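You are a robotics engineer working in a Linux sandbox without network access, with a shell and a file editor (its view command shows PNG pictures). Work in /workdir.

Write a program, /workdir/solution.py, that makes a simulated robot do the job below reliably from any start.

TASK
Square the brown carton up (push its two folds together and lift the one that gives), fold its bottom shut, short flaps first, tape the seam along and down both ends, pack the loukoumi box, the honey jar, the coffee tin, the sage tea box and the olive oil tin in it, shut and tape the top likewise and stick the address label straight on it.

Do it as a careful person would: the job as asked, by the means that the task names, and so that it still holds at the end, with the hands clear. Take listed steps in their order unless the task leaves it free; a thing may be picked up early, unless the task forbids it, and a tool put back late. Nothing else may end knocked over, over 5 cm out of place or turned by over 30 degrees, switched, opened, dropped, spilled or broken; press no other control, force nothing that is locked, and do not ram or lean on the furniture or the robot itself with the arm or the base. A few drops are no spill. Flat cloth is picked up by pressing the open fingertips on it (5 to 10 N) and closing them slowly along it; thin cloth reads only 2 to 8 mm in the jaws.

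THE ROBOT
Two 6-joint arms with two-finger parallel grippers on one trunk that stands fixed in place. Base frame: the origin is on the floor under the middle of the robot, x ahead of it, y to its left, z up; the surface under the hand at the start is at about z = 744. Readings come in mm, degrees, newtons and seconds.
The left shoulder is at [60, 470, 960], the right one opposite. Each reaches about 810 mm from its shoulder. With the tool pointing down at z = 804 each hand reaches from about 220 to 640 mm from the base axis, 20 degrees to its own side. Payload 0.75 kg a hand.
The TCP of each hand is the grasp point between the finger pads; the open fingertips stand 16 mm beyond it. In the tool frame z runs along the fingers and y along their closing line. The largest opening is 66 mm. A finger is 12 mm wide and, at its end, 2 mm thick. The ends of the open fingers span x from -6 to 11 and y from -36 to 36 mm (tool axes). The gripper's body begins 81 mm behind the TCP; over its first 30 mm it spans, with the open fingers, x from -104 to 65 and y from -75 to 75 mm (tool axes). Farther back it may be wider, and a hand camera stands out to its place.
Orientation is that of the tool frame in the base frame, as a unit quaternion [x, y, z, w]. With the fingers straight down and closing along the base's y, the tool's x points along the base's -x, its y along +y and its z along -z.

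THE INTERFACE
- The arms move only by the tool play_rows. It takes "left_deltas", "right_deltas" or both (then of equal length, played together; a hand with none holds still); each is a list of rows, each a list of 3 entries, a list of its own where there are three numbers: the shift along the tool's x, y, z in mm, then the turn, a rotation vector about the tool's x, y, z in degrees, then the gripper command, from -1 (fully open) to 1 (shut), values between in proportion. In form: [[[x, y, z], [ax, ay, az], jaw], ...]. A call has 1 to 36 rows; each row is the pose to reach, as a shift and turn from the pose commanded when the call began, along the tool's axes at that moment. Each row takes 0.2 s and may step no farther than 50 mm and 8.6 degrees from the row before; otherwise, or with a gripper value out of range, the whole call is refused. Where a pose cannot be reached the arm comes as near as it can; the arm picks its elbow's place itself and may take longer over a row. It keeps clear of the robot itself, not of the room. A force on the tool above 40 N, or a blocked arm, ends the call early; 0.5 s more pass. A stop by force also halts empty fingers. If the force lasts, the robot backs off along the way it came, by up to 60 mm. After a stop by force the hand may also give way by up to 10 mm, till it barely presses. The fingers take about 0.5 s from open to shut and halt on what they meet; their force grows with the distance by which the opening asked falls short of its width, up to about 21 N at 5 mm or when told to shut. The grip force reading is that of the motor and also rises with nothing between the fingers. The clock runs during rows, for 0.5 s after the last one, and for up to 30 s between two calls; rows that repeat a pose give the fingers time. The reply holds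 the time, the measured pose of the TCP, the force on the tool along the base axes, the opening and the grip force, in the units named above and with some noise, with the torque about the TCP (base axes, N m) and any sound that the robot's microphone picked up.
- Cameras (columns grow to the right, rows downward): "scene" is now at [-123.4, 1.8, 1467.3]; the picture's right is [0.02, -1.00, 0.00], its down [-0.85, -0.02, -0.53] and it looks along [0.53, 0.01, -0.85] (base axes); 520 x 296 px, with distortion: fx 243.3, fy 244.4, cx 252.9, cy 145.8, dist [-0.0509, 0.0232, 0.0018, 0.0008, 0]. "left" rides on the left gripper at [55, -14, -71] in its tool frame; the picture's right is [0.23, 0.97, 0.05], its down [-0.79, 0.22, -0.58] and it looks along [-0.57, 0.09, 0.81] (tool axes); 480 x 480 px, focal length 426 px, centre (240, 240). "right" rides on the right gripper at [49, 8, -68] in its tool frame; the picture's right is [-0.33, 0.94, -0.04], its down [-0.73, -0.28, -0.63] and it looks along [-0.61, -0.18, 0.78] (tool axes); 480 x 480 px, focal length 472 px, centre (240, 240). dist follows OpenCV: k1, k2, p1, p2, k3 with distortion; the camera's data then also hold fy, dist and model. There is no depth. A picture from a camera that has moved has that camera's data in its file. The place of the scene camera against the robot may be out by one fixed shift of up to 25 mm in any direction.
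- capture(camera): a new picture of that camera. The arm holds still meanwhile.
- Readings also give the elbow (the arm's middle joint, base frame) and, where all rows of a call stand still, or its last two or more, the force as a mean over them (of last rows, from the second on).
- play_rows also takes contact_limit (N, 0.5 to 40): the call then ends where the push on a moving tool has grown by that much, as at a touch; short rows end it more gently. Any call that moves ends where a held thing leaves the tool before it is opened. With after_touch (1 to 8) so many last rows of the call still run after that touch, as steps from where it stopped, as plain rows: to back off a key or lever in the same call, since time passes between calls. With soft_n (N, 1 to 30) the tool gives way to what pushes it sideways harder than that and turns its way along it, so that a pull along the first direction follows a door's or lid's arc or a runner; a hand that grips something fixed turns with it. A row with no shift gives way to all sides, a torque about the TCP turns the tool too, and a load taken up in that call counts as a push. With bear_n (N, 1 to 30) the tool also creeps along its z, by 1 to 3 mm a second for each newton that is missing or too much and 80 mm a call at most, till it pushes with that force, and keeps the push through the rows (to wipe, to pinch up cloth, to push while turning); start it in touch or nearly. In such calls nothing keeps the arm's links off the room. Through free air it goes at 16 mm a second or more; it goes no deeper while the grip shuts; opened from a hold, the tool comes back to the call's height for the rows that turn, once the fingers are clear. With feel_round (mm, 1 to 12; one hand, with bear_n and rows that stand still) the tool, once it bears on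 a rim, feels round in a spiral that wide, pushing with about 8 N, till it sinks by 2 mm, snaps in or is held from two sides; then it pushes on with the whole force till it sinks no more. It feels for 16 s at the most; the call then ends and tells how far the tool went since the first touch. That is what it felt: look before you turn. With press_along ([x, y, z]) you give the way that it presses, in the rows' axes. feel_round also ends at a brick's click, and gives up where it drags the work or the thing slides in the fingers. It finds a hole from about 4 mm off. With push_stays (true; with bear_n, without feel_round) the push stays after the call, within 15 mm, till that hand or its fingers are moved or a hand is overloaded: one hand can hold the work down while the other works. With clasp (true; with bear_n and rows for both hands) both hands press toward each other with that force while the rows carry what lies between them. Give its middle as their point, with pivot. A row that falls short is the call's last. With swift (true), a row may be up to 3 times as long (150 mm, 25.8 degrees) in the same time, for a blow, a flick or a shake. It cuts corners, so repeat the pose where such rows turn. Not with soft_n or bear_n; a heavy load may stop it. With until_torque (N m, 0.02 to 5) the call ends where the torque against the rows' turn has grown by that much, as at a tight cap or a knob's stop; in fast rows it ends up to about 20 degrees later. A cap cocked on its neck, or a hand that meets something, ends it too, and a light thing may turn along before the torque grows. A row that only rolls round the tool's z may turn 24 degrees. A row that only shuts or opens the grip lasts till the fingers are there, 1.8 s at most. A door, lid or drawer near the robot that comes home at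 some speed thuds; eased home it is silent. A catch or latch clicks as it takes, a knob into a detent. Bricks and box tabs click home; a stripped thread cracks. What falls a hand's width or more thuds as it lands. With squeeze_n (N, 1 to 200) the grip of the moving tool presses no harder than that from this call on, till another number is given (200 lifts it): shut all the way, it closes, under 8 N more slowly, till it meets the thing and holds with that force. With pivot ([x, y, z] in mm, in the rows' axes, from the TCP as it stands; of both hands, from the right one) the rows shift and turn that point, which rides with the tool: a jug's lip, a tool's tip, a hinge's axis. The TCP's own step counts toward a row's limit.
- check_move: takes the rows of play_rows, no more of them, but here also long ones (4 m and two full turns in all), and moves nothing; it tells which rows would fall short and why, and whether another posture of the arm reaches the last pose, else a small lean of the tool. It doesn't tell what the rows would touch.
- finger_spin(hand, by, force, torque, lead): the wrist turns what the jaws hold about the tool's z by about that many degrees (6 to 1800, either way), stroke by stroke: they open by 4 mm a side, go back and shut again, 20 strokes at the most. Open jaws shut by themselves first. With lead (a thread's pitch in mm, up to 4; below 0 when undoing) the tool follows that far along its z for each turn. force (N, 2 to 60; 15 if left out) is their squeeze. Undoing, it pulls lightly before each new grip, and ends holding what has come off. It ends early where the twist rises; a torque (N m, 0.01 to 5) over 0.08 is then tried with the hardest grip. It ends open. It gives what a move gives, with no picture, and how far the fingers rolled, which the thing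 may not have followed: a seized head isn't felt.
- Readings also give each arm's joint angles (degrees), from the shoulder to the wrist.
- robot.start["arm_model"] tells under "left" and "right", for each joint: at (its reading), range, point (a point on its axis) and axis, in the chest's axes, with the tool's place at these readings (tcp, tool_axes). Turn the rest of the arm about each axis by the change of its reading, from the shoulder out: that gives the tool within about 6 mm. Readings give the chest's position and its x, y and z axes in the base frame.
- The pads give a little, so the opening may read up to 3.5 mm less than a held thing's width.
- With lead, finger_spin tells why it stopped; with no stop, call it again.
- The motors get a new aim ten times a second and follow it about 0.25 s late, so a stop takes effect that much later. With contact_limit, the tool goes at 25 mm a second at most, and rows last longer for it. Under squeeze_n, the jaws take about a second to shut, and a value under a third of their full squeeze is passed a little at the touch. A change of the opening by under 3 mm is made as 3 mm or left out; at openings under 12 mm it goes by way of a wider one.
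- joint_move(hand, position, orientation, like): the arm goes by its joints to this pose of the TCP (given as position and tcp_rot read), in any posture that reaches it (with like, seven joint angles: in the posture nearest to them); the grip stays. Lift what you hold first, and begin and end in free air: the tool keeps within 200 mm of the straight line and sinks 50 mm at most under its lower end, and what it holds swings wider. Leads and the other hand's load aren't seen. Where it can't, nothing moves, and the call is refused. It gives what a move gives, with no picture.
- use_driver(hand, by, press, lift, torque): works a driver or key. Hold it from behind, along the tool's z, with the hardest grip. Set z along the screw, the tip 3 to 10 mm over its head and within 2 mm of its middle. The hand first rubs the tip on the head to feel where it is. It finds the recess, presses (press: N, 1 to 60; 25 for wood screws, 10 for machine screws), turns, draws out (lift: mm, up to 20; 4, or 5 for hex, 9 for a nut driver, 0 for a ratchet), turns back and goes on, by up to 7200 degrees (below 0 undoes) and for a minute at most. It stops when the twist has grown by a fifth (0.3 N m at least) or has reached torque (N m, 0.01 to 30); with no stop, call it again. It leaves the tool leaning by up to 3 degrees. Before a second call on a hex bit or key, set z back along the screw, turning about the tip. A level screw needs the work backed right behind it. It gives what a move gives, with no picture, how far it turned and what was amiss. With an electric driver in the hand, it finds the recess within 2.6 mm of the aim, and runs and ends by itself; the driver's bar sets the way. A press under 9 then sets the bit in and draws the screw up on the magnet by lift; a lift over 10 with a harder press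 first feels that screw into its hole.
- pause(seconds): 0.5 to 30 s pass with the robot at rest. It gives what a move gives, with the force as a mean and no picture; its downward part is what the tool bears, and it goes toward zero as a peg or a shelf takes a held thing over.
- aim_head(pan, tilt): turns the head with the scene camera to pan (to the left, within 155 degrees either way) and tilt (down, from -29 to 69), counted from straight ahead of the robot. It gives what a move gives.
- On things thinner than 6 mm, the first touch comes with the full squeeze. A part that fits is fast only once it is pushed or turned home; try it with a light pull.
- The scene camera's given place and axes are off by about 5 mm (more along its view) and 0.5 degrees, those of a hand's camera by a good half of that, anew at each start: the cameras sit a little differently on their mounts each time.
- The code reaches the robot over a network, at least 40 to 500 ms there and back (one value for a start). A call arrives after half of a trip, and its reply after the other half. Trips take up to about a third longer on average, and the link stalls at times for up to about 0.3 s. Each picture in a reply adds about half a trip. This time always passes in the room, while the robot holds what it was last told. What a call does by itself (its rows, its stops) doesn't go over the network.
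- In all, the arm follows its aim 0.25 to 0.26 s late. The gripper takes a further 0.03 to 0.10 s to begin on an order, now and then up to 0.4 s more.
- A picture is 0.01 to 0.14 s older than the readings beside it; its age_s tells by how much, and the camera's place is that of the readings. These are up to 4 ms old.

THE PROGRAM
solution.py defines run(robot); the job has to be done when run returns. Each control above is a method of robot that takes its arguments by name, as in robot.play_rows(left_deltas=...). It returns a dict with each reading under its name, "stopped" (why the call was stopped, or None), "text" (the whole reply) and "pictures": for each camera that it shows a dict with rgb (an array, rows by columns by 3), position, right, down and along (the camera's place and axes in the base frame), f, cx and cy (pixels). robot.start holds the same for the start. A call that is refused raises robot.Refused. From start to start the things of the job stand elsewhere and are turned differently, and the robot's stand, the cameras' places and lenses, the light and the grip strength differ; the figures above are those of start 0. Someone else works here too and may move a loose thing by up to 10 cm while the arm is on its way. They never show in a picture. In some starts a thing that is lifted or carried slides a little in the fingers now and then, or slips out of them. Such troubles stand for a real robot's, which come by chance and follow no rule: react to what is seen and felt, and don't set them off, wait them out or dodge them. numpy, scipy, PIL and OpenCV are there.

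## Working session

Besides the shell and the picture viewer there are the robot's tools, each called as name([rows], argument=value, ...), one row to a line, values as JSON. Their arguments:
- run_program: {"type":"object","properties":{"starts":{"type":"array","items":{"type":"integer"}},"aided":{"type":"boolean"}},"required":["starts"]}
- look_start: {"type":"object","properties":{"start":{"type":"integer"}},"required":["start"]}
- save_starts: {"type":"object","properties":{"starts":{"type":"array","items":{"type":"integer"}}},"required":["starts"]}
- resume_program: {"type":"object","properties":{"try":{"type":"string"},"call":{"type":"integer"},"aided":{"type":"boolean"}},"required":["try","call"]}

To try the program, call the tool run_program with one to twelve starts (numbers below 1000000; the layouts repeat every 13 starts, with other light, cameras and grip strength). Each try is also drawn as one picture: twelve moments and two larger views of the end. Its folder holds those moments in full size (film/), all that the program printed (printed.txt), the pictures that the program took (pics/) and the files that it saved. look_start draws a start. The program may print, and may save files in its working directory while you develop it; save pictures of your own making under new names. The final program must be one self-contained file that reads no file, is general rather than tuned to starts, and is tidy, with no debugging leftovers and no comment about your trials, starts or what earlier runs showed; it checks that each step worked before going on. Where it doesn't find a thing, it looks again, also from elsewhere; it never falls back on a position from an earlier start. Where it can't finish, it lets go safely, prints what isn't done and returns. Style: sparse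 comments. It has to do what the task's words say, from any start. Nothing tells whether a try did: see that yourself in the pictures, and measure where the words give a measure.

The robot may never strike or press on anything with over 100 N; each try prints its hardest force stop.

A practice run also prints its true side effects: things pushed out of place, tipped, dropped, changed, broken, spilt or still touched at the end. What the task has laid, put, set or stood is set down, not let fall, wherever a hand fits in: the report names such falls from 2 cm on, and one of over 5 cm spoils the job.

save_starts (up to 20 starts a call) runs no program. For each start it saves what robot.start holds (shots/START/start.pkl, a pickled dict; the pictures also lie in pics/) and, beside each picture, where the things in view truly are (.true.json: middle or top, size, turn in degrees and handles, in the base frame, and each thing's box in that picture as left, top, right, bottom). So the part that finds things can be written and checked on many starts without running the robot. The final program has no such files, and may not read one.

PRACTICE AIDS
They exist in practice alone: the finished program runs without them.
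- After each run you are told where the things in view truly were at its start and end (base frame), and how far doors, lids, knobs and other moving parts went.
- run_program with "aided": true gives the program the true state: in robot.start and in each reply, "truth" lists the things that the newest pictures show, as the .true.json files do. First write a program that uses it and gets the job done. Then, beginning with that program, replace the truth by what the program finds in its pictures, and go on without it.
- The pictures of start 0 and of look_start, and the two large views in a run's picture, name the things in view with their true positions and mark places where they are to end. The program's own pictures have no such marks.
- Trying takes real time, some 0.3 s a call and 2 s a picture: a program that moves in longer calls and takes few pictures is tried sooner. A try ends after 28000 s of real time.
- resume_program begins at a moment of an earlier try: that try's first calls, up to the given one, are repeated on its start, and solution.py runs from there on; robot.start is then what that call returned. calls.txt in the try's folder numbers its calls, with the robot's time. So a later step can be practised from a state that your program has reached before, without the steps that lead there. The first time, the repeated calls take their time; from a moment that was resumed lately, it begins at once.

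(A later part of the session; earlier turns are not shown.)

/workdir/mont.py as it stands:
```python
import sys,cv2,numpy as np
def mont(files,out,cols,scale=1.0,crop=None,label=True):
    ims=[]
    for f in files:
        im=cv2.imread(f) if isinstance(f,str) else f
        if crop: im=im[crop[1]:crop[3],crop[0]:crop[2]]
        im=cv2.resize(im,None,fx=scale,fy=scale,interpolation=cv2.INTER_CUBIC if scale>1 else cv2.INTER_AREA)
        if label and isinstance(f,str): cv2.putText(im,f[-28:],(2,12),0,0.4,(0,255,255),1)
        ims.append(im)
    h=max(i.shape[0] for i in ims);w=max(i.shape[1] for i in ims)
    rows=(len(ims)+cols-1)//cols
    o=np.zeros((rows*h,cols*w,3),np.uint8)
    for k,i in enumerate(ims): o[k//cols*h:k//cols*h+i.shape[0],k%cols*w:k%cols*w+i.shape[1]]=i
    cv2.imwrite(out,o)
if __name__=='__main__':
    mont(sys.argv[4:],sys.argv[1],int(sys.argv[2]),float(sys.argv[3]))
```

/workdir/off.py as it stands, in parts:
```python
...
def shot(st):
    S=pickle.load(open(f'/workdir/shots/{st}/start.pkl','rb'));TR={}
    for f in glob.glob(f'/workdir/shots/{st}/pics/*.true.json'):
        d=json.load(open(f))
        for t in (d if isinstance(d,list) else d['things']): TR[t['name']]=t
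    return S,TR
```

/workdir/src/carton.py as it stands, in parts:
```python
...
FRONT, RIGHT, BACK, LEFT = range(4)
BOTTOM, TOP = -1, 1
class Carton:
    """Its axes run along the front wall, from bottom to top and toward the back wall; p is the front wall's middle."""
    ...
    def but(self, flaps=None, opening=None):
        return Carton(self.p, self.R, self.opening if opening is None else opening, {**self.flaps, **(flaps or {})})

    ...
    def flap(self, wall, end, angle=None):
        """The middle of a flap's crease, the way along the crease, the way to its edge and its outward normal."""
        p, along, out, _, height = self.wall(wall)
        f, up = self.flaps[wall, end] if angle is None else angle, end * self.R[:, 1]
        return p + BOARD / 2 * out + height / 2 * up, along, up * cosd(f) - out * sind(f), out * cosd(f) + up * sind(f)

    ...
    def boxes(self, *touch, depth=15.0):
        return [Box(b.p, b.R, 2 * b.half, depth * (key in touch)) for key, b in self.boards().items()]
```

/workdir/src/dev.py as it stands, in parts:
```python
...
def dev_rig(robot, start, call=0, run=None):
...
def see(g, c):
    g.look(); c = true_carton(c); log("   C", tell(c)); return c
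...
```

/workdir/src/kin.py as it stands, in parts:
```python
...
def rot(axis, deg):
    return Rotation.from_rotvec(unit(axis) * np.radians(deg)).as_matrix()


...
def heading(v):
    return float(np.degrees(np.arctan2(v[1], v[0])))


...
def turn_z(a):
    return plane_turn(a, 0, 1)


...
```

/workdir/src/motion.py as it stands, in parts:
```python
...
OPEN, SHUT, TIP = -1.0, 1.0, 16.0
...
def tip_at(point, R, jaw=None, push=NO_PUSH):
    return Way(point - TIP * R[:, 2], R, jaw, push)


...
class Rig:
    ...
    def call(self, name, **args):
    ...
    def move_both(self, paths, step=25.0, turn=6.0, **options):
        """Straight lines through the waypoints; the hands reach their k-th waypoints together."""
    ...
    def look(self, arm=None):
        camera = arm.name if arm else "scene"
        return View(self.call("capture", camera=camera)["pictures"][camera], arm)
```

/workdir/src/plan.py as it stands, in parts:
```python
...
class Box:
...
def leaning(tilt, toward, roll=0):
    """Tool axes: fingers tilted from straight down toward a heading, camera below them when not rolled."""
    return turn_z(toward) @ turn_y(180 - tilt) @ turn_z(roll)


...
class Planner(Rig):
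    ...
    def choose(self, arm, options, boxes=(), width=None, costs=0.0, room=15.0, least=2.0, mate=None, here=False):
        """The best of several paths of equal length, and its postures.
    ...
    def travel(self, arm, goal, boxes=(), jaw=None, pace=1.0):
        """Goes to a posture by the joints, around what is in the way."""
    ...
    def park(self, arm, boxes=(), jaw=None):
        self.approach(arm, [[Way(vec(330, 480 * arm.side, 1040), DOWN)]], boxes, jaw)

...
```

```bash
cd /workdir && cat e2.py e3.py e6.py dry.py sheet.py; cat src/calib.py
```

```text
def main(robot):
    g=dev_rig(robot,0);L,R=g.arms;T=g.table
    a=vec(cosd(-81),sind(-81),0);b=np.cross(Z,a);c=vec(462,-140,T)
    def P(u,v,z): return c+u*a+v*b+z*Z
    RL=frame(a*sind(35)-Z*cosd(35),y=-a)
    RR=frame(-a*sind(35)-Z*cosd(35),y=-a)
    g.move_both({L:[Way(vec(330,300,1050),DOWN,SHUT)],R:[Way(vec(380,-400,1050),DOWN,SHUT)]})
    g.call('aim_head',pan=-8,tilt=48)
    V=-35
    RL=frame(a*sind(16)-Z*cosd(16),x=-a)
    def F(u,z,f=0): return tip_at(P(u,V,z),RR,push=-a*f)
    def G(u,z,f=0): return tip_at(P(u,V,z),RL,push=a*f)
    g.jump(R,F(300,100).p,RR)
    g.jump(L,G(-135,130).p,RL)
    g.move_both({L:[G(-135,20)],R:[F(330,40)]})
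    g.move(L,G(-135,2),step=4)
    g.move(L,G(-80,2),step=6)
    g.look();g.look(L)
    t=TRUTH['brown carton left wall'];c=vec(*t['pivot']);b=-unit(vec(*t['axis'])*[1,1,0]);a=np.cross(b,Z);c=c-40*a;c[2]=T
    log(c,a)
    for h in (8,10,6):
        g.move(R,F(300,40),F(300,h),step=8)
        g.move(R,F(281,h),step=3)
        g.move_both({L:[G(-126,2,10)],R:[F(272,h,10)]},step=2);g.look()
        g.move_both({L:[G(-126,2,10)],R:[F(270,30,10)]},step=3);g.look()
        g.move_both({L:[G(-120,2,20)],R:[F(255,30,20)]},step=2);g.look();g.look(R)
        if TRUTH['brown carton left wall']['now']>5: break
        g.move_both({L:[G(-126,2,5)],R:[F(275,h,5)]},step=3)
        g.move_both({L:[G(-126,2,0)],R:[F(300,h,0)]},step=4)
    else: return
    for t in (45,65,85,100):
        g.move_both({L:[G(-126,2,5)],R:[F(120+160*cosd(t),160*sind(t)+3,5)]},step=6)
        g.look()
def main(robot):
    g=dev_rig(robot,0,35);L,R=g.arms;T=g.table
    a=vec(cosd(-73),sind(-73),0);b=np.cross(Z,a);c=vec(448,-169,T)
    def P(u,v,z): return c+u*a+v*b+z*Z
    V=-30
    def F(t,k,jaw,f,down=0,inn=0):
        RR=frame(-a*sind(k)-Z*cosd(k),y=-a)
        p=P(120+160*cosd(t),V,4+160*sind(t));d=unit(P(-120,V,4)-p)
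        return tip_at(p+inn*RR[:,2],RR,jaw,push=d*f-down*Z)
    def G(f,h,r=62):
        z=rot(Z,h)@a*cosd(8)-Z*sind(8)
        return tip_at(P(-122+r*sind(f),-46-r*cosd(f),115),frame(z,x=-Z))
    w=G(-50,15,90);g.jump(L,w.p+50*Z,w.R,min(postures('left',w.p+50*Z-L.trim[6:9],w.R),key=lambda q:abs(q[3])));g.move(L,G(-35,15))
    for f,h in ((30,15),(-20,15),(60,25),(0,25),(90,45),(110,58),(90,58),(60,50)):
        f0=np.degrees(np.arctan2((L.tip-P(-122,-46,0))@a,-(L.tip-P(-122,-46,0))@b))
        g.move(L,*[G(x,h) for x in np.linspace(f0,f,5)],step=8);g.look()
    robot.play_rows(right_deltas=[[[0,0,-4*k],[0,0,0],jaw_for(24)] for k in range(1,20)]);g.look()
    g.call('pause',seconds=10);g.look()
def balls_of(c,way):
    out=[]
    for b in c.boards().values():
        for i in (-1,0,1):
            for j in (-1,1): out.append((*(way.R.T@(b.p+b.R@(b.half*[i,j,0])-way.p)),2))
    return out
def main(robot):
    g=dev_rig(robot,0,54);L,R=g.arms;T=g.table
    g.room['leaflet']=Box((904,-190,880),turn_z(9),(190,420,270))
    c=see(g,Carton((469,-150,T+4),turn_z(-86),84).but({(LEFT,BOTTOM):38}))
    g.move(L,back(L.aim,60));g.park(L,c.boxes())
    p,al,way,out=c.flap(BACK,BOTTOM);a=c.R[:,0]
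    opts=[[back(w,70),back(w,35),w] for s in (0,30) for h in (20,30,40,50) for y in (1,-1) for w in [tip_at(p+s*al+45*way,frame(rot(Z,h)@-way,y=y*out))]]
    g.move(R,*g.approach(R,opts,c.boxes(),OPEN),step=12);g.jaws(R,SHUT,4);c=see(g,c)
    w0=R.aim
    def W(k,m):
        M=rot(a,-k);return Way(m+M@(w0.p-c.middle),M@w0.R)
    end=vec(410,-150,T+131.5)
    g.move(R,W(0,c.middle+80*Z),step=12);R.held=balls_of(c,w0)
    g.approach(R,[[W(90,end+40*Z)]]);see(g,c)
    g.move(R,W(90,end-1*Z),step=5);g.jaws(R,OPEN);R.held=[];c=see(g,c.moved(end,rot(a,-90)));g.move(R,back(R.aim,70))
    g.park(R,c.boxes());c=see(g,c)
    g.peek(R,c.middle+vec(-100,-150,350),c.middle,c.boxes())
    g.peek(L,c.middle+vec(-100,300,250),c.middle,c.boxes())
"""dry.py START | RUN[:start] CALL : kinematic dry run of solution.py"""
import sys,os,pickle,json,glob,runpy,copy
from off import *
if len(sys.argv)>2:
    d=rundir(sys.argv[1]);st=int(d.split('start')[1]);rec=[r for r in pickle.load(open(d+'/rec.pkl','rb')) if r['n']<=int(sys.argv[2])][-1]['r']
    tr={}
    for v in views(sys.argv[1]).values():
        if v.n<=int(sys.argv[2])+3: tr.update(v.truth)
else: st=int(sys.argv[1]);rec={};tr={}
S=pickle.load(open(f'/workdir/shots/{st}/start.pkl','rb'));S.update(rec)
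TR={}
for f in glob.glob(f'/workdir/shots/{st}/pics/*.true.json'):
    d=json.load(open(f))
    for t in (d if isinstance(d,list) else d['things']): TR[t['name']]=t
TR.update(tr);S['truth']=list(TR.values())
class Fake:
    class Refused(Exception): pass
    def __init__(s):
        s.start=S;s.s={k:v for k,v in S.items() if k not in('pictures','truth')};s.s['text']='time';s.s['stopped']=None;s.t=0
    def put(s,h,p,R,near=None):
        near=np.delete(near or s.s[h+'_joint angles'],2)
        q=sorted(postures(h,p,R),key=lambda q:np.abs(wrap(q-near)).sum())[0]
        s.s[h+'_joint angles']=np.insert(q,2,0).tolist();s.s[h+'_position']=p.tolist();s.s[h+'_tcp_rot']=Rotation.from_matrix(R).as_quat().tolist()
    def joint_move(s,hand,position,orientation,like):
        s.put(hand,vec(*position),Rotation.from_quat(orientation).as_matrix(),like);return dict(s.s)
    def play_rows(s,**k):
        for h in SIDE:
            p,R=vec(*s.s[h+'_position']),Rotation.from_quat(s.s[h+'_tcp_rot']).as_matrix();pd,pr=np.zeros(3),np.eye(3)
            for d,r,j in k.get(h+'_deltas',[]):
                if norm(d-pd)>50 or norm(logm(pr.T@expm(r)))>8.6: raise s.Refused('row too long')
                pd,pr=vec(*d),expm(r);s.put(h,p+R@pd,R@pr);s.s[h+'_grip_width']=33*(1-j)
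        return dict(s.s)
    def capture(s,camera): return dict(pictures=S['pictures'],truth=S['truth'])
    def aim_head(s,**k): return dict(s.s)
    pause=aim_head
os.makedirs('/tmp/dry',exist_ok=True);os.chdir('/tmp/dry')
runpy.run_path('/workdir/solution.py')['run'](Fake())
L=open('log.txt').read()
if 'Traceback' in L or 'Error' in L or 'Trouble' in L: print([l for l in L.split(chr(10)) if ' p [' in l][-2:],L[L.find('Traceback'):]);sys.exit(1)
print('dry ok')
#!/usr/bin/env python3
"""sheet.py RUN[:start] cams(l/r/s) [from] [to] [cols] [scale] [out] ; numbers are call numbers"""
import sys,glob,cv2,numpy as np,os,pickle
from mont import mont
def rundir(s):
    s=str(s).split(':')
    if s[0]=='last': s[0]=sorted(os.listdir('/workdir/runs'))[-1].split('_')[0]
    return sorted(glob.glob('/workdir/runs/%03d_*'%int(s[0])+('start'+s[1] if len(s)>1 else '')))[0]
if __name__=='__main__':
  a=sys.argv[2:]+[None]*6
  lo=int(a[1] or 1);hi=int(a[2] or 99999)
  ims=[]
  for v in pickle.load(open(rundir(sys.argv[1])+'/views.pkl','rb')):
    c=v['hand'] or 'scene'
    if c[0] in a[0] and lo<=v['n']<=hi:
        im=v['rgb'][:,:,::-1]
        if c!='scene':
            k=int(np.round(np.degrees(np.arctan2(v['R'][2,0],-v['R'][2,1]))/90))
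            im=np.rot90(im,k).copy()
        else:
            q=(np.array([400,-150,850])-v['p'])@v['R'];u=q[:2]/q[2]*v['focal']+v['centre'];w=int(v['focal'][0]*float(os.environ.get('Z',0.75)))
            im=cv2.resize(cv2.getRectSubPix(im.copy(),(w,w),tuple(u)),(480,480),interpolation=cv2.INTER_CUBIC)
        im=(255*(im/255.)**0.75).astype(np.uint8)
        cv2.putText(im,str(v['n'])+c[0],(3,26),0,1,(0,255,255),2); ims.append(im)
  ims=ims or [np.zeros((20,20,3),np.uint8)]
  mont(ims,a[5] or '/workdir/v/a.png',int(a[3] or 5),float(a[4] or 0.6)); print(len(ims))


# ---------------------------------------------------------------- calibration

# Joint zeros, shoulder shift, bending of three joints, camera shift and camera turn.
SPREAD = vec(1, .5, .6, 2.5, 1.5, 3, 2.5, 2.5, 2, .15, .25, .25, 2, 2, 3, .25, .25, .25)


def joint_error(trim, weight):
    return trim[:6] + np.r_[0, 0, trim[9:12], 0] * weight


class View:
    """A picture and the pose of its camera."""

    def __init__(self, picture, arm=None):
        self.rgb = np.ascontiguousarray(picture["rgb"], np.uint8)
        self.focal = vec(picture["f"], picture.get("fy", picture["f"]))
        self.centre = vec(picture["cx"], picture["cy"]) - 0.5
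        self.dist = picture.get("dist")
        self.p = vec(*picture["position"])
        self.R = Rotation.from_matrix(np.column_stack([picture[k] for k in ("right", "down", "along")])).as_matrix()
        self.free = np.ones(self.rgb.shape[:2], bool)
        self.hand = arm and arm.name
        if arm:
            self.q, self.weight = arm.q.copy(), own_weight(arm.name, arm.q)
            _, _, p, R = chain(arm.name, arm.q)
            self.mount = arm.mount
            gap = np.r_[self.p - self.R @ self.mount[1].T @ self.mount[0] - p, logm(self.R @ self.mount[1].T @ R.T)]
            self.q += joint_step(arm.name, arm.q, gap)
            self.place(arm.trim)

    def place(self, trim):
        _, _, p, R = chain(self.hand, self.q + joint_error(trim, self.weight))
        self.p = p + trim[6:9] + R @ (self.mount[0] + trim[12:15])
        self.R = R @ expm(trim[15:18]) @ self.mount[1]
        return self

    def project(self, points):
        q = (np.atleast_2d(points) - self.p) @ self.R
        u = q[:, :2] / np.maximum(q[:, 2:], 1.0)
        if self.dist is not None:
            k1, k2, p1, p2 = self.dist[:4]
            a, b = np.clip(u, -2, 2).T
            r = a * a + b * b
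            k = 1 + k1 * r + k2 * r * r
            u = np.column_stack([a * k + 2 * p1 * a * b + p2 * (r + 2 * a * a),
                                 b * k + 2 * p2 * a * b + p1 * (r + 2 * b * b)])
        return u * self.focal + self.centre

    def rays(self, pixels):
        u = (np.atleast_2d(pixels) - self.centre) / self.focal
        if self.dist is not None:
            u = cv2.undistortPoints(u[:, None], np.eye(3), np.asarray(self.dist, float))[:, 0]
        return np.column_stack([u, np.ones(len(u))]) @ self.R.T

    def on_level(self, pixels, z):
        d = self.rays(pixels)
        return self.p + d * ((z - self.p[2]) / np.minimum(d[:, 2:], -1e-3))


def joint_step(hand, q, gap):
    scale = vec(1, 1, 1, 2, 2, 2)
    J = jacobian(hand, q) * scale[:, None]
    return np.linalg.solve(J.T @ J + 0.3 * np.eye(6), J.T @ (gap * scale))


def feature_tracks(views):
    sift = cv2.SIFT_create(1200, contrastThreshold=0.015)
    spots, codes = [], []
    for v in views:
        keys, d = sift.detectAndCompute(cv2.cvtColor(v.rgb, cv2.COLOR_RGB2GRAY), v.free.astype(np.uint8))
        d = np.zeros((0, 128), np.float32) if d is None else d
        spots.append(np.array([k.pt for k in keys]).reshape(-1, 2) - 0.25)
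        codes.append(np.sqrt(d / (d.sum(1, keepdims=True) + 1e-6)))
    parent = {}

    def root(x):
        while parent.setdefault(x, x) != x:
            x = parent[x]
        return x

    for i, a in enumerate(views):
        for j, b in enumerate(views[:i]):
            if min(len(codes[i]), len(codes[j])) < 15:
                continue
            alike = codes[i] @ codes[j].T
            rows = np.arange(len(alike))
            best = np.argpartition(-alike, 1, axis=1)[:, :2]
            d = np.sqrt(np.maximum(2 - 2 * alike[rows[:, None], best], 0))
            ok = (d[:, 0] < 0.78 * d[:, 1]) & (alike.argmax(0)[best[:, 0]] == rows)
            if ok.sum() < 15:
                continue
            ia, ib = rows[ok], best[ok, 0]
            _, good = cv2.findEssentialMat((spots[i][ia] - a.centre) / a.focal, (spots[j][ib] - b.centre) / b.focal,
                                           np.eye(3), cv2.RANSAC, 0.999, 0.003)
            if good is not None and good.sum() >= 13:
                for x, y in zip(ia[good[:, 0] > 0], ib[good[:, 0] > 0]):
                    parent[root((i, x))] = root((j, y))
    tracks = {}
    for x in list(parent):
        tracks.setdefault(root(x), []).append((x[0], spots[x[0]][x[1]]))
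    return [t for t in tracks.values() if len({i for i, _ in t}) == len(t)]


def adjust(views, tracks):
    """Bundle adjustment of both arms' trims; also gives their covariance and the points seen."""
    points, seen = [], []
    for track in tracks:
        rays = [(views[i].p, unit(views[i].rays(u)[0])) for i, u in track]
        A = sum(np.eye(3) - np.outer(d, d) for _, d in rays) + 0.004 * np.eye(3)
        x = np.linalg.solve(A, sum(p - d * (d @ p) for p, d in rays) + 0.004 * (rays[0][0] + 700 * rays[0][1]))
        if all(unit(x - p) @ d > cosd(9) and norm(x - p) > 130 for p, d in rays):
            seen += [(i, len(points), *u) for i, u in track]
            points.append(x)
    if len(points) < 100:
        return None
    points, seen = np.array(points), np.array(seen)
    I, J = seen[:, 0].astype(int), seen[:, 1].astype(int)
    focal, centre = np.array([v.focal for v in views])[I], np.array([v.centre for v in views])[I]
    n = len(SPREAD)
    is_right = np.array([v.hand == "right" for v in views])
    trims, prior = np.zeros((2, n)), np.tile(SPREAD ** -2, 2)

    def poses(t):
        placed = [v.place(t[int(r)]) for v, r in zip(views, is_right)]
        return np.array([v.p for v in placed])[I], np.array([v.R for v in placed])[I]

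    def misses(pose, pts):
        q = np.einsum("ni,nij->nj", pts[J] - pose[0], pose[1])
        return q[:, :2] / np.maximum(q[:, 2:], 20) * focal + centre - seen[:, 2:]

    for turn in range(26):
        pose = poses(trims)
        r = misses(pose, points)
        w = (max(1.0, 30 * 0.8 ** turn) ** 2 + (r ** 2).sum(1))[:, None] ** -0.5
        A = np.stack([(misses(poses(trims + 1e-3 * e), points) - r) * w for e in np.eye(n)], 2) * 1e3
        A = np.concatenate([A * ~is_right[I, None, None], A * is_right[I, None, None]], 2)
        B = np.stack([(misses(pose, points + 1e-3 * e) - r) * w for e in np.eye(3)], 2) * 1e3
        r = r * w
        H, W, g = np.zeros((len(points), 3, 3)), np.zeros((len(points), 3, 2 * n)), np.zeros((len(points), 3))
        np.add.at(H, J, B.transpose(0, 2, 1) @ B)
        np.add.at(W, J, B.transpose(0, 2, 1) @ A)
        np.add.at(g, J, np.einsum("nij,ni->nj", B, r))
        H = np.linalg.inv(H + 1e-4 * np.trace(H, axis1=1, axis2=2)[:, None, None] * np.eye(3) + 1e-12 * np.eye(3))
        A, HW = A.reshape(-1, 2 * n), (H @ W).reshape(-1, 2 * n)
        S = A.T @ A - W.reshape(-1, 2 * n).T @ HW + np.diag(prior)
        step = -np.linalg.solve(S, A.T @ r.ravel() + prior * trims.ravel() - HW.T @ g.ravel())
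        points = points - np.einsum("nij,nj->ni", H, g + W @ step)
        trims = trims + step.reshape(2, n)
    worst = np.zeros(len(points))
    np.maximum.at(worst, J, np.linalg.norm(misses(poses(trims), points), axis=1))
    return trims, np.linalg.inv(S), points[worst < 1.5]
```

```bash
cd /workdir && cat e5.py off.py; ls runs/027_start0 runs/027_start0/film; cat runs/027_start0/printed.txt | head -60
```

```text
def main(robot):
    g=dev_rig(robot,1,27);L,R=g.arms;T=g.table
    u=vec(-.624,0,.782);G=np.column_stack([u,Y,np.cross(u,Y)]);rol=vec(-131.9,-33,188.3)
    R.load=3.5;R.load_at=vec(-65,16,96);R.push_at=rol
    def W(p,d,f=0,go=vec(.64,.768,0)):
        w=np.cross(-Z,-go);M=rot(w,-d)@np.column_stack([-Z,-go,w]);RR=M@G.T
        return Way(p-RR@rol,RR,push=-f*Z)
    def at(y,z): return vec(345,-390,T+26+z)+(y+380)*vec(.64,.768,0)
    g.move(R,W(at(-320,30),-30),W(at(-320,-8),-30,10),step=5);g.look(L);gun_in_hand(R)
    g.move(R,W(at(-270,-8),-30,10),step=5);g.look(L);gun_in_hand(R)
    g.move(R,W(at(-270,0),-30),W(at(-240,30),-30),step=5);g.look(L);gun_in_hand(R)
    g.move(R,W(at(-220,0),-30),W(at(-220,-8),-30,10),step=5);g.look(L);gun_in_hand(R)
    for d in (0,20,35):
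        g.move(R,W(at(-220,-3),d,5),step=10,turn=3);g.look(L);gun_in_hand(R)
    g.move(R,W(at(-220,40),35),step=5);g.look(L);g.look()
import pickle,sys,os,glob
from sheet import rundir
from mont import mont
for f in ('kin','calib','motion','plan','carton'): exec(open(f'/workdir/src/{f}.py').read())
np.set_printoptions(precision=1,suppress=True,linewidth=190)
def views(run):
    out={}
    for d in pickle.load(open(rundir(run)+'/views.pkl','rb')):
        v=View.__new__(View);v.__dict__.update(d);out[v.n]=v
    return out
def ortho(v,o,e1,e2,r1,r2,s=3,grid=20):
    A,B=np.meshgrid(np.arange(r1[0],r1[1],1/s),np.arange(r2[1],r2[0],-1/s))
    u=v.project(o+A.reshape(-1,1)*e1+B.reshape(-1,1)*e2).astype(np.float32).reshape(*A.shape,2)
    im=cv2.remap(v.rgb[:,:,::-1],u,None,cv2.INTER_CUBIC);im=(255*(im/255.)**.7).astype(np.uint8);g=im.copy()
    for k in range(-1000,1000,grid):
        x=int((k-r1[0])*s);y=int((r2[1]-k)*s)
        cv2.line(g,(x,0),(x,9999),(0,255,0),1);cv2.line(g,(0,y),(9999,y),(0,255,0),1)
    im=cv2.addWeighted(im,.75,g,.25,0)
    for k in range(-1000,1000,grid):
        cv2.putText(im,str(k),(int((k-r1[0])*s),10),0,.35,(0,255,255));cv2.putText(im,str(k),(0,int((r2[1]-k)*s)),0,.35,(0,255,255))
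    return im
import json
def shot(st):
    S=pickle.load(open(f'/workdir/shots/{st}/start.pkl','rb'));TR={}
    for f in glob.glob(f'/workdir/shots/{st}/pics/*.true.json'):
        d=json.load(open(f))
        for t in (d if isinstance(d,list) else d['things']): TR[t['name']]=t
    return S,TR
runs/027_start0:
calls.txt
film
film.png
log.txt
pics
printed.txt
rec.pkl
solution.py
views.pkl

runs/027_start0/film:
00_79s.png
01_83s.png
02_93s.png
03_103s.png
04_110s.png
05_110s.png
06_117s.png
07_117s.png
08_122s.png
09_127s.png
10_134s.png
11_135s.png
```

View /workdir/runs/027_start0/film.png

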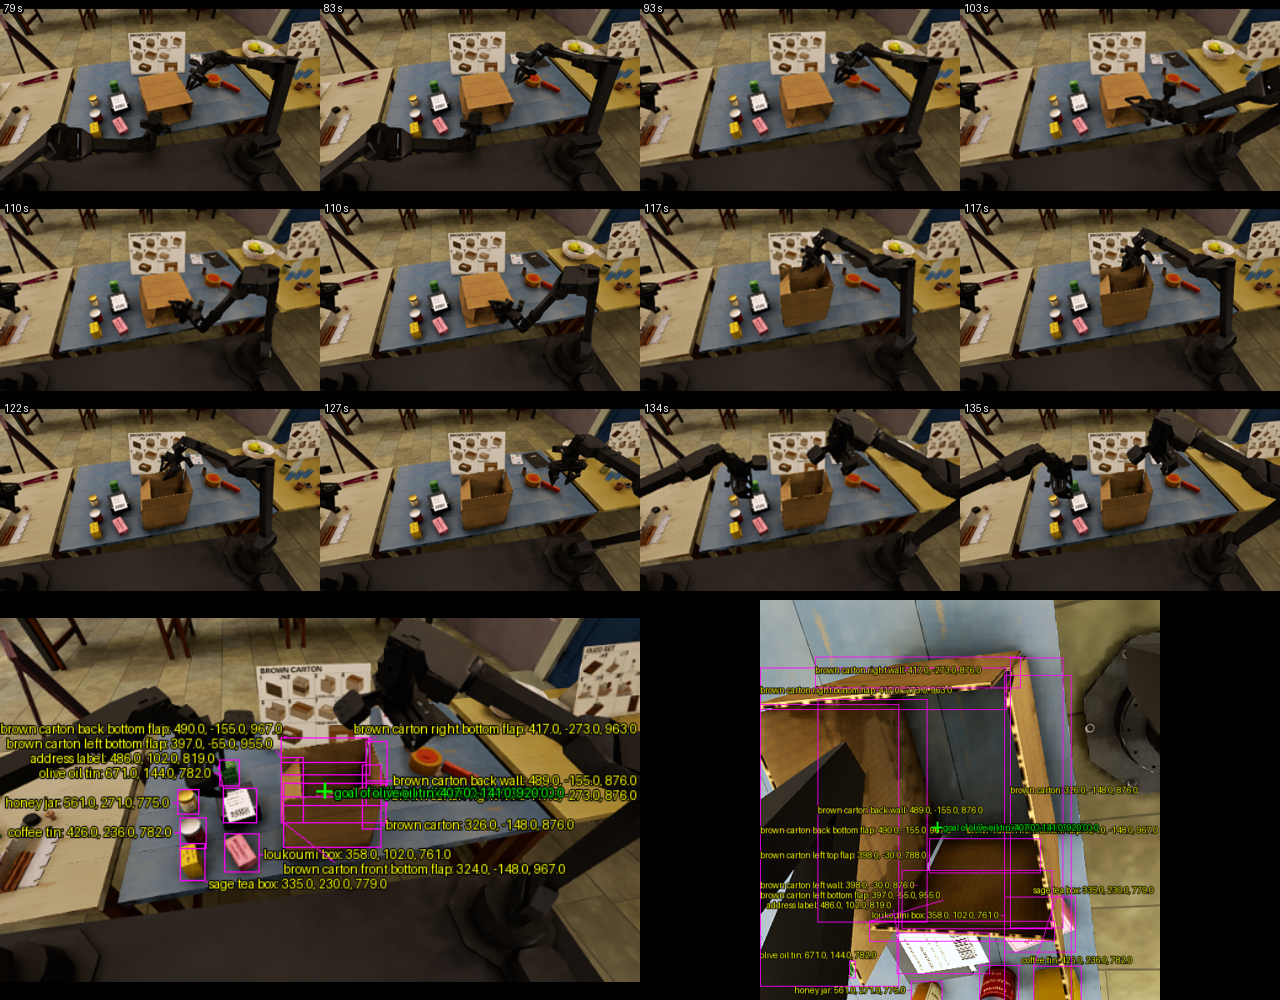

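```bash
cd /workdir && ls v; python3 -c "
from off import *
S,TR=shot(0)
for k,t in TR.items(): print(t)
"
```

```text
a.png
b.png
c.png
{'name': 'loukoumi box', 'centre': [358.0, 102.0, 761.0], 'size': [100.0, 52.0, 34.0], 'yaw': 27.0, 'tilt': 0, 'foot_top_z': [744.0, 778.0], 'box': [73, 0, 184, 85]}
{'name': 'brown carton inside', 'top': [418.0, -147.0, 828.0], 'size': [228.0, 148.0], 'yaw': -81.0}
{'name': 'honey jar', 'centre': [561.0, 271.0, 775.0], 'size': [50.0, 50.0, 62.0], 'yaw': -93.0, 'tilt': 0, 'foot_top_z': [744.0, 807.0], 'box': [265, 232, 320, 310]}
{'name': 'coffee tin', 'centre': [426.0, 236.0, 782.0], 'size': [58.0, 58.0, 76.0], 'yaw': 5.0, 'tilt': 0, 'foot_top_z': [744.0, 820.0], 'box': [248, 85, 331, 193]}
{'name': 'sage tea box', 'centre': [335.0, 230.0, 779.0], 'size': [62.0, 42.0, 70.0], 'yaw': -167.0, 'tilt': 0, 'foot_top_z': [744.0, 814.0], 'box': [277, 0, 352, 64]}
{'name': 'olive oil tin', 'centre': [671.0, 144.0, 782.0], 'size': [55.0, 36.0, 76.0], 'yaw': -80.0, 'tilt': 0, 'foot_top_z': [744.0, 820.0], 'box': [118, 295, 186, 370]}
{'name': 'address label', 'centre': [486.0, 102.0, 819.0], 'size': [76.0, 114.0, 0.0], 'yaw': -76.0, 'tilt': 0, 'foot_top_z': [819.0, 820.0], 'box': [24, 121, 162, 257]}
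{'name': 'brown carton left bottom flap', 'centre': [370.0, -115.0, 753.0], 'handles': [[342.0, -145.0, 754.0]], 'moves': 'turns', 'axis': [0.16, -0.99, 0.03], 'pivot': [410.0, -108.0, 753.0], 'now': 0.0, 'shut_open': [90.0, 0.0]}
{'name': 'brown carton front bottom flap', 'centre': [372.0, -155.0, 746.0], 'handles': [[334.0, -122.0, 746.0]], 'moves': 'turns', 'axis': [-0.16, 0.99, 0.0], 'pivot': [412.0, -148.0, 746.0], 'now': 0.0, 'shut_open': [90.0, 0.0]}
{'name': 'label feeder', 'centre': [511.0, 108.0, 782.0], 'size': [120.0, 118.0, 75.0], 'yaw': -76.0, 'tilt': 0, 'foot_top_z': [744.0, 819.0], 'box': [15, 126, 202, 280]}
{'name': 'brown carton left wall', 'centre': [456.0, -101.0, 753.0], 'moves': 'turns', 'axis': [-0.99, -0.16, 0.0], 'pivot': [469.0, -180.0, 754.0], 'now': 2.0, 'shut_open': [90.0, 0.0]}
{'name': 'brown carton back bottom flap', 'centre': [398.0, -313.0, 756.0], 'handles': [[372.0, -356.0, 756.0]], 'moves': 'turns', 'axis': [0.16, -0.99, 0.0], 'pivot': [438.0, -306.0, 756.0], 'now': 0.0, 'shut_open': [90.0, 0.0]}
{'name': 'brown carton left top flap', 'centre': [542.0, -87.0, 753.0], 'handles': [[574.0, -82.0, 753.0]], 'moves': 'turns', 'axis': [-0.16, 0.99, -0.03], 'pivot': [502.0, -93.0, 753.0], 'now': 0.0, 'shut_open': [90.0, 0.0]}
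{'name': 'brown carton back wall', 'centre': [488.0, -298.0, 756.0], 'moves': 'turns', 'axis': [-0.99, -0.16, 0.0], 'pivot': [507.0, -417.0, 754.0], 'now': 178.0, 'shut_open': [90.0, 0.0]}
{'name': 'brown carton front top flap', 'centre': [552.0, -126.0, 746.0], 'handles': [[584.0, -121.0, 746.0]], 'moves': 'turns', 'axis': [0.16, -0.99, 0.0], 'pivot': [512.0, -132.0, 746.0], 'now': 0.0, 'shut_open': [90.0, 0.0], 'box': [0, 159, 7, 177]}
{'name': 'brown carton back top flap', 'centre': [578.0, -284.0, 756.0], 'handles': [[610.0, -278.0, 756.0]], 'moves': 'turns', 'axis': [-0.16, 0.99, 0.0], 'pivot': [538.0, -290.0, 756.0], 'now': 0.0, 'shut_open': [90.0, 0.0]}
```

```bash
cd /workdir && cat > e7.py <<'E'
def main(robot):
    g=dev_rig(robot,0,72,run=27);L,R=g.arms;T=g.table
    g.room['leaflet']=Box((904,-190,880),turn_z(9),(190,420,270))
    a=turn_z(-85)[:,0]
    c=see(g,Carton((326,-148,876),rot(a,-90)@turn_z(-85),82).but({(LEFT,BOTTOM):38}))
    def on(wall,f,tilt,roll,r=58):
        p,al,way,out=c.flap(wall,BOTTOM,f);o=c.wall(wall)[2]
        return tip_at(p+r*way+3*out,leaning(tilt,heading(-o),roll))
    rolls={}
    for arm,wall in ((L,LEFT),(R,RIGHT)):
        opts=[[on(wall,f,t,roll) for f,t in ((-25,35),(-15,35))] for roll in (90,-90)]
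        w,q=g.choose(arm,opts,c.boxes(),0);rolls[arm]=(90,-90)[opts.index(w)]
        g.travel(arm,q[0],c.boxes(),SHUT)
    def go(*fs,**k): g.move_both({arm:[on(wall,f,t,rolls[arm]) for f,t in fs] for arm,wall in ((L,LEFT),(R,RIGHT))},**k)
    go((0,35),(20,35),(40,30),(60,25),(75,20),(90,20),step=8);see(g,c)
    go((60,25),(30,30),(10,35),step=10);c=see(g,c)
    go((30,30),(60,25),(90,20),(105,15),(120,15),step=8);see(g,c);g.look(L)
    go((90,20),(60,25),(30,30),step=10);c=see(g,c)
    go((60,25),(90,20),(105,15),(120,15),(135,10),(150,5),step=8);see(g,c);g.look(L)
    go((120,15),(90,20),(60,25),(30,30),step=10);c=see(g,c)
    g.call('pause',seconds=20);see(g,c);g.look(L)
E
./mk e7.py && python3 dry.py 27 72
```

```text
['74 l p [399.  -0. 994.] e [ 1.1 -6.   6.9] [-1.6  0.   0.1] q [45. 28. 70. 31. 61. 35.] F [ 9. -0.  3.] w 0.0', '75 r p [ 419. -307.  988.] e [4.5 3.1 0.8] [ 0.7 -0.3  0.1] q [  8.   3. 108.  39.  67.  -7.] F [9. 0. 4.] w 0.0'] Traceback (most recent call last):
    main(robot)
    go((0,35),(20,35),(40,30),(60,25),(75,20),(90,20),step=8);see(g,c)
    def go(*fs,**k): g.move_both({arm:[on(wall,f,t,rolls[arm]) for f,t in fs] for arm,wall in ((L,LEFT),(R,RIGHT))},**k)
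    raise Trouble(f"out of the {arm.name} hand's reach")
<run_path>.Trouble: out of the left hand's reach
```

```bash
cd /workdir && cat > e7.py <<'E'
def fold_pair(g,c,jobs,end,to,r=58,tilts=(20,30,40,50),keep=False):
    plans={};mate=False
    fs={wall:np.r_[c.flaps[wall,end]-25,np.linspace(c.flaps[wall,end],to,7)] for wall,s in jobs.values()}
    for arm,(wall,s) in jobs.items():
        def on(f,R):
            p,al,way,out=c.flap(wall,end,f)
            return tip_at(p+s*al+r*way+3*out,R)
        h=heading(-c.wall(wall)[2])
        opts=[[on(f,leaning(t+e*max(0,60-f)/60,h+d,roll)) for f in fs[wall]] for t in tilts for e in (0,15) for d in range(-60,61,15) for roll in range(-180,180,30)]
        boxes=[c.but({(w,end):max(f[k],c.flaps[w,end]) for w,f in fs.items()}).boxes((wall,end),depth=30) for k in range(8)]
        w,q=g.choose(arm,opts,boxes,0,mate=mate,least=-3);mate=(q,0);plans[arm]=w,q
    for arm,(w,q) in plans.items(): g.travel(arm,q[0],c.boxes(),SHUT)
    g.move_both({a:w[1:] for a,(w,q) in plans.items()},step=8);see(g,c);g.look(g.right)
    if not keep: g.move_both({a:w[-2::-1] for a,(w,q) in plans.items()},step=12)
    return see(g,c)
def main(robot):
    g=dev_rig(robot,0,72,run=27);L,R=g.arms;T=g.table
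    g.room['leaflet']=Box((904,-190,880),turn_z(9),(190,420,270))
    a=turn_z(-85)[:,0]
    c=see(g,Carton((326,-148,876),rot(a,-90)@turn_z(-85),82).but({(LEFT,BOTTOM):38}))
    for to in (90,105,120):
        c=fold_pair(g,c,{L:(LEFT,0),R:(RIGHT,0)},BOTTOM,to)
    c=fold_pair(g,c,{R:(RIGHT,0)},BOTTOM,150,tilts=(0,5,10))
    g.call('pause',seconds=20);see(g,c);g.look(L)
E
./mk e7.py && python3 dry.py 27 72; grep chose /tmp/dry/log.txt
```

```text
dry ok
   chose l of 864 score -1.2 gap 17.5 tilt 30 toward -63 [ 58.  41.  55.   3.  54. -96.] 0.0s
   chose r of 864 score -2.2 gap 14.3 tilt 30 toward 87 [ 22.  10. 106.  33.  55. -22.] 0.2s
   chose l of 864 score -6.7 gap 8.7 tilt 30 toward -78 [ 55.  44.  54.  14.  55. -88.] 0.2s
   chose r of 864 score -4.6 gap 11.3 tilt 20 toward 87 [ 27.  13. 102.  21.  57. -10.] 0.4s
   chose l of 864 score -14.3 gap 1.7 tilt 30 toward -78 [  55.   43.   58.   14.   52. -149.] 0.2s
   chose r of 864 score -8.4 gap 7.8 tilt 20 toward 57 [ 30.   9. 110.  13.  43.  55.] 0.5s
   chose r of 648 score -15.2 gap 0.8 tilt 5 toward 57 [ 31.  16. 102.   3.  57. 123.] 0.2s
```

resume_program(try="027_start0", call=72, aided=true)

```text
start 0: the program ran to its end; ended at 209 s after 34 calls; force stops 0; side effects: none; picture: runs/028_start0/film.png
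truly, at the start (base frame, mm): loukoumi box middle [358.0, 102.0, 761.0], turned 27.0 degrees; brown carton inside top [418.0, -147.0, 828.0], turned -81.0 degrees; honey jar middle [561.0, 271.0, 775.0], turned -93.0 degrees; coffee tin middle [426.0, 236.0, 782.0], turned 5.0 degrees; sage tea box middle [335.0, 230.0, 779.0], turned -167.0 degrees; olive oil tin middle [671.0, 144.0, 782.0], turned -80.0 degrees; address label middle [486.0, 102.0, 819.0], turned -76.0 degrees; brown carton left bottom flap middle [370.0, -115.0, 753.0], turned to 0.0 degrees (shut 90.0, open 0.0); brown carton front bottom flap middle [372.0, -155.0, 746.0], turned to 0.0 degrees (shut 90.0, open 0.0); label feeder middle [511.0, 108.0, 782.0], turned -76.0 degrees; brown carton left wall middle [456.0, -101.0, 753.0], turned to 2.0 degrees (shut 90.0, open 0.0); brown carton back bottom flap middle [398.0, -313.0, 756.0], turned to 0.0 degrees (shut 90.0, open 0.0); brown carton left top flap middle [542.0, -87.0, 753.0], turned to 0.0 degrees (shut 90.0, open 0.0); brown carton back wall middle [488.0, -298.0, 756.0], turned to 178.0 degrees (shut 90.0, open 0.0); brown carton front top flap middle [552.0, -126.0, 746.0], turned to 0.0 degrees (shut 90.0, open 0.0); brown carton back top flap middle [578.0, -284.0, 756.0], turned to 0.0 degrees (shut 90.0, open 0.0)
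truly, at the end (base frame, mm): brown carton middle [336.0, -159.0, 876.0], turned -84.0 degrees; loukoumi box middle [358.0, 102.0, 761.0], turned 27.0 degrees; brown carton inside top [417.0, -150.0, 920.0], turned -84.0 degrees; honey jar middle [561.0, 271.0, 775.0], turned -93.0 degrees; coffee tin middle [426.0, 236.0, 782.0], turned 5.0 degrees; sage tea box middle [335.0, 230.0, 779.0], turned -167.0 degrees; olive oil tin middle [671.0, 144.0, 782.0], turned -80.0 degrees; address label middle [486.0, 102.0, 819.0], turned -76.0 degrees; brown carton left bottom flap middle [406.0, -67.0, 946.0], turned to 54.0 degrees (shut 90.0, open 0.0); brown carton right bottom flap middle [430.0, -248.0, 894.0], turned to 135.4 degrees (shut 90.0, open 0.0); brown carton back bottom flap middle [501.0, -150.0, 967.0], turned to -1.4 degrees (shut 90.0, open 0.0); brown carton left wall middle [404.0, -34.0, 876.0], turned to 86.6 degrees (shut 90.0, open 0.0); brown carton front bottom flap middle [335.0, -160.0, 967.0], turned to -1.4 degrees (shut 90.0, open 0.0); brown carton right wall middle [432.0, -276.0, 876.0], turned to 86.6 degrees (shut 90.0, open 0.0); brown carton back wall middle [500.0, -150.0, 876.0], turned to 93.4 degrees (shut 90.0, open 0.0); brown carton left top flap middle [404.0, -34.0, 788.0], turned to 0.0 degrees (shut 90.0, open 0.0)
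truly, parts that move: brown carton left bottom flap turns from 90 (shut) to 0 (open) degrees: 0 at the start, 0 to 102.7 on the way, 54 at the end; brown carton front bottom flap turns from 90 (shut) to 0 (open) degrees: 0 at the start, -2.9 to 0 on the way, -1.4 at the end; brown carton left wall turns from 90 (shut) to 0 (open) degrees: 2 at the start, 2 to 87.6 on the way, 86.6 at the end; brown carton back bottom flap turns from 90 (shut) to 0 (open) degrees: 0 at the start, -3 to 1.1 on the way, -1.4 at the end; brown carton left top flap turns from 90 (shut) to 0 (open) degrees: 0 at the start, 0 to 0 on the way, 0 at the end; brown carton back wall turns from 90 (shut) to 0 (open) degrees: 178 at the start, 92.4 to 178 on the way, 93.4 at the end; brown carton front top flap turns from 90 (shut) to 0 (open) degrees: 0 at the start, -0.1 to 1 on the way, 1 at the end; brown carton back top flap turns from 90 (shut) to 0 (open) degrees: 0 at the start, 0 to 0 on the way, 0 at the end
```

```bash
cd /workdir && ./lg | grep -v pic; python3 sheet.py last lrs 1 999 6 0.45
```

```text
 C mid [407 -151 876] yaw -85 up [-0.0, -1.0, -0.0] open 82 B[-3, 0, -1, 38] T[0, 0, 0, 0]
 chose l of 864 score -1.2 gap 18.0 tilt 30 toward -63 [58 42 55 3 54 -96] 0.0s
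 chose r of 864 score -1.5 gap 15.2 tilt 30 toward 87 [22 11 105 33 55 8] 0.2s
74 l p [405 -11 998] e [-1.9 -1.4 -0.3] [-0.2 0.2 -0 ] q [52 29 66 5 59 -92] F [-8 11 -3] w 0.0
75 l p [392 -35 994] e [-1.5 -2.3 0.6] [-0.1 0 -0.3] q [55 31 63 5 58 -96] F [-6 10 -2] w 0.0
76 r p [414 -313 982] e [-1.4 -0.6 -1.1] [-0.3 0.1 -0 ] q [0 5 114 56 70 -24] F [1 -1 4] w 0.0
77 l p [406 -74 949] e [14.6 6.9 10.1] [-0.8 -1.2 1.5] q [56 41 55 3 55 -92] F [4 -1 8] w 0.0
77 r p [422 -224 946] e [2.4 -0.6 6.6] [0.6 -0.7 -0.5] q [22 10 105 34 55 6] F [-1 -3 13] w 0.0
 C mid [419 -142 876] yaw -84 up [-0.0, -1.0, -0.0] open 87 B[-2, 82, -3, 79] T[0, 0, 0, 0]
80 l p [393 -34 994] e [-0.3 -1 0.6] [-0.1 0 -0 ] q [55 31 63 5 58 -96] F [12 -16 3] w 0.0
80 r p [414 -312 984] e [-1.2 0.4 0.6] [-0 0 0.1] q [0 5 114 56 70 -24] F [0 0 3] w 0.0
 C mid [415 -145 876] yaw -83 up [-0.0, -1.0, -0.0] open 86 B[-2, 40, -1, 49] T[0, 0, 0, 0]
 chose l of 864 score -6.8 gap 8.6 tilt 30 toward -72 [55 43 56 10 53 -81] 0.2s
 chose r of 864 score -1.5 gap 15.1 tilt 20 toward 93 [27 16 97 21 60 -136] 0.2s
82 l p [398 -37 992] e [0 0.5 1 ] [0.1 0.3 0.1] q [53 33 60 12 61 -78] F [-10 13 -3] w 0.0
83 r p [425 -263 995] e [0.4 -0.2 0.2] [0.2 0.1 -0.2] q [19 8 95 25 73 -131] F [-8 -4 -2] w 0.0
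84 r p [429 -259 994] e [-0.5 0.2 -0 ] [-0.1 -0.3 0 ] q [21 9 94 20 72 -140] F [-7 -4 -1] w 0.0
85 l p [404 -74 934] e [4.3 -0.1 10 ] [-1.2 -0.8 0.3] q [55 42 56 11 54 -77] F [3 -3 9] w 0.0
85 r p [428 -215 929] e [0.9 -0.1 4.1] [0.5 -0.4 -0.1] q [27 15 97 22 60 -138] F [2 -0 8] w 0.0
 C mid [417 -144 876] yaw -83 up [-0.0, -1.0, 0.0] open 88 B[-2, 103, -2, 96] T[0, 0, 0, 0]
88 l p [398 -38 992] e [0.4 -0.2 1.2] [-0 -0 -0.2] q [53 33 60 12 61 -79] F [13 -16 2] w 0.0
88 r p [429 -261 993] e [-1.2 -1.8 -1.3] [-0.1 -0.2 0.1] q [21 9 94 21 72 -140] F [11 5 -0] w 0.0
 C mid [415 -145 876] yaw -83 up [-0.0, -1.0, -0.0] open 86 B[-2, 52, -2, 58] T[0, 0, 0, 0]
 chose l of 864 score -14.2 gap 1.6 tilt 30 toward -71 [55 42 59 10 50 -141] 0.2s
 chose r of 864 score -8.1 gap 9.0 tilt 20 toward 64 [29 12 107 16 46 47] 0.5s
90 l p [399 -45 987] e [0.2 1.1 0.5] [0.4 -0.2 -0.2] q [53 35 58 10 61 -137] F [-8 11 -2] w 0.0
91 r p [425 -256 995] e [0.4 -1.5 -0.3] [-0 -0.2 -0.2] q [24 4 99 16 64 12] F [10 4 2] w 0.0
92 r p [426 -249 990] e [-0.4 -1.5 -0.6] [-0 0 0] q [26 4 101 15 60 44] F [9 4 0] w 0.0
93 l p [403 -71 926] e [3.4 -2.7 15.9] [-1.4 -0.9 0.3] q [55 41 59 11 52 -137] F [12 -16 4] w 0.0
93 r p [425 -218 915] e [0.7 1.5 4.1] [0.2 -0.4 0.1] q [30 11 106 16 46 44] F [2 1 8] w 0.0
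 C mid [416 -141 876] yaw -83 up [0.0, -1.0, -0.0] open 88 B[-2, 117, -2, 102] T[0, 0, 0, 0]
96 l p [398 -45 987] e [-0.5 0.5 -0.1] [0.3 0.2 -0.1] q [53 35 58 11 61 -137] F [12 -16 1] w 0.0
96 r p [425 -247 992] e [-0.9 0.8 1.5] [0 -0 -0.3] q [26 4 100 15 60 45] F [1 2 -4] w 0.0
 C mid [415 -142 876] yaw -83 up [0.0, -1.0, 0.0] open 87 B[-2, 60, -1, 62] T[0, 0, 0, 0]
 chose r of 648 score -13.9 gap 2.0 tilt 0 toward 154 [33 22 93 0 65 119] 0.2s
98 r p [428 -232 990] e [-0.1 -0.3 1.8] [-0.2 0.1 -0.1] q [33 16 82 1 82 117] F [-9 -6 -3] w 0.0
99 r p [427 -228 893] e [-1.8 3.6 3 ] [-0 -0.4 0.4] q [34 21 93 0 65 117] F [8 8 2] w 0.0
 C mid [418 -154 876] yaw -83 up [-0.0, -1.0, 0.0] open 87 B[-1, 136, -1, 54] T[0, 0, 0, 0]
102 r p [429 -233 989] e [0.2 -0.8 1.1] [-0.1 -0.3 -0.2] q [33 16 82 0 82 117] F [4 3 -3] w 0.0
 C mid [418 -155 876] yaw -83 up [0.0, -1.0, -0.0] open 87 B[-1, 135, -1, 54] T[0, 0, 0, 0]
 C mid [418 -155 876] yaw -83 up [0.0, -1.0, -0.0] open 87 B[-1, 135, -1, 54] T[0, 0, 0, 0]
15
```

View /workdir/v/a.png

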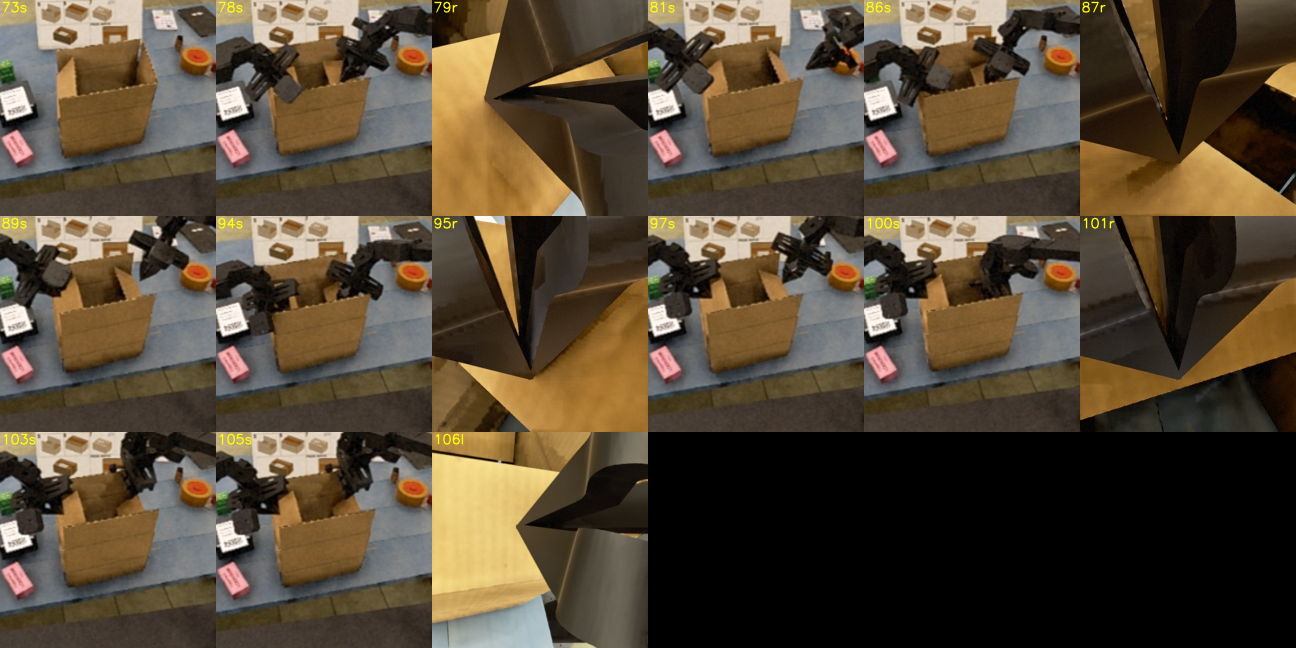

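```bash
cd /workdir && sed -n '1,/return see/p' e7.py > f7.py && cat > e8.py <<'E'
def main(robot):
    g=dev_rig(robot,0,89,run=28);L,R=g.arms;T=g.table
    g.room['leaflet']=Box((904,-190,880),turn_z(9),(190,420,270))
    a=turn_z(-85)[:,0]
    c=see(g,Carton((336,-153,876),rot(a,-90)@turn_z(-85),86).but({(LEFT,BOTTOM):58,(RIGHT,BOTTOM):52}))
    g.park(R,c.boxes())
    for to in (45,88,105):
        c=fold_pair(g,c,{L:(FRONT,-20),R:(BACK,-20)},BOTTOM,to,tilts=(30,40,50,60))
        g.park(R,c.boxes())
E
./mk f7.py e8.py && python3 dry.py 28 89; grep chose /tmp/dry/log.txt
```

```text
['91 r p [ 335. -474. 1035.] e [-1.4 -1.2 -4.2] [-0.9  0.3 -0.4] q [ -1. -16. 111.   1.  85.  -9.] F [11.  5. -0.] w 0.0', '92 r p [ 329. -481. 1036.] e [-1.4 -1.2 -4.3] [-0.9  0.4 -0.4] q [ -2. -17. 112.  -0.  85.  -4.] F [11.  5. -0.] w 0.0'] Traceback (most recent call last):
    main(robot)
    c=fold_pair(g,c,{L:(FRONT,-20),R:(BACK,-20)},BOTTOM,to,tilts=(30,40,50,60))
    w,q=g.choose(arm,opts,boxes,0,mate=mate,least=-3);mate=(q,0);plans[arm]=w,q
    t = time.time(); w, q = _choose(self, arm, options, *a, **k)
    raise Trouble(f"no room for the {arm.name} hand ({nearest:.0f} mm)")
<run_path>.Trouble: no room for the right hand (-inf mm)


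   chose r of 1 score -1.4 gap 176.5 tilt 0 toward -180 [ -2. -17. 111.   0.  85.  -2.] 0.0s
   chose l of 864 score -2.5 gap 14.6 tilt 54 toward -25 [  74.   43.   54.  -50.   53. -141.] 0.0s
```

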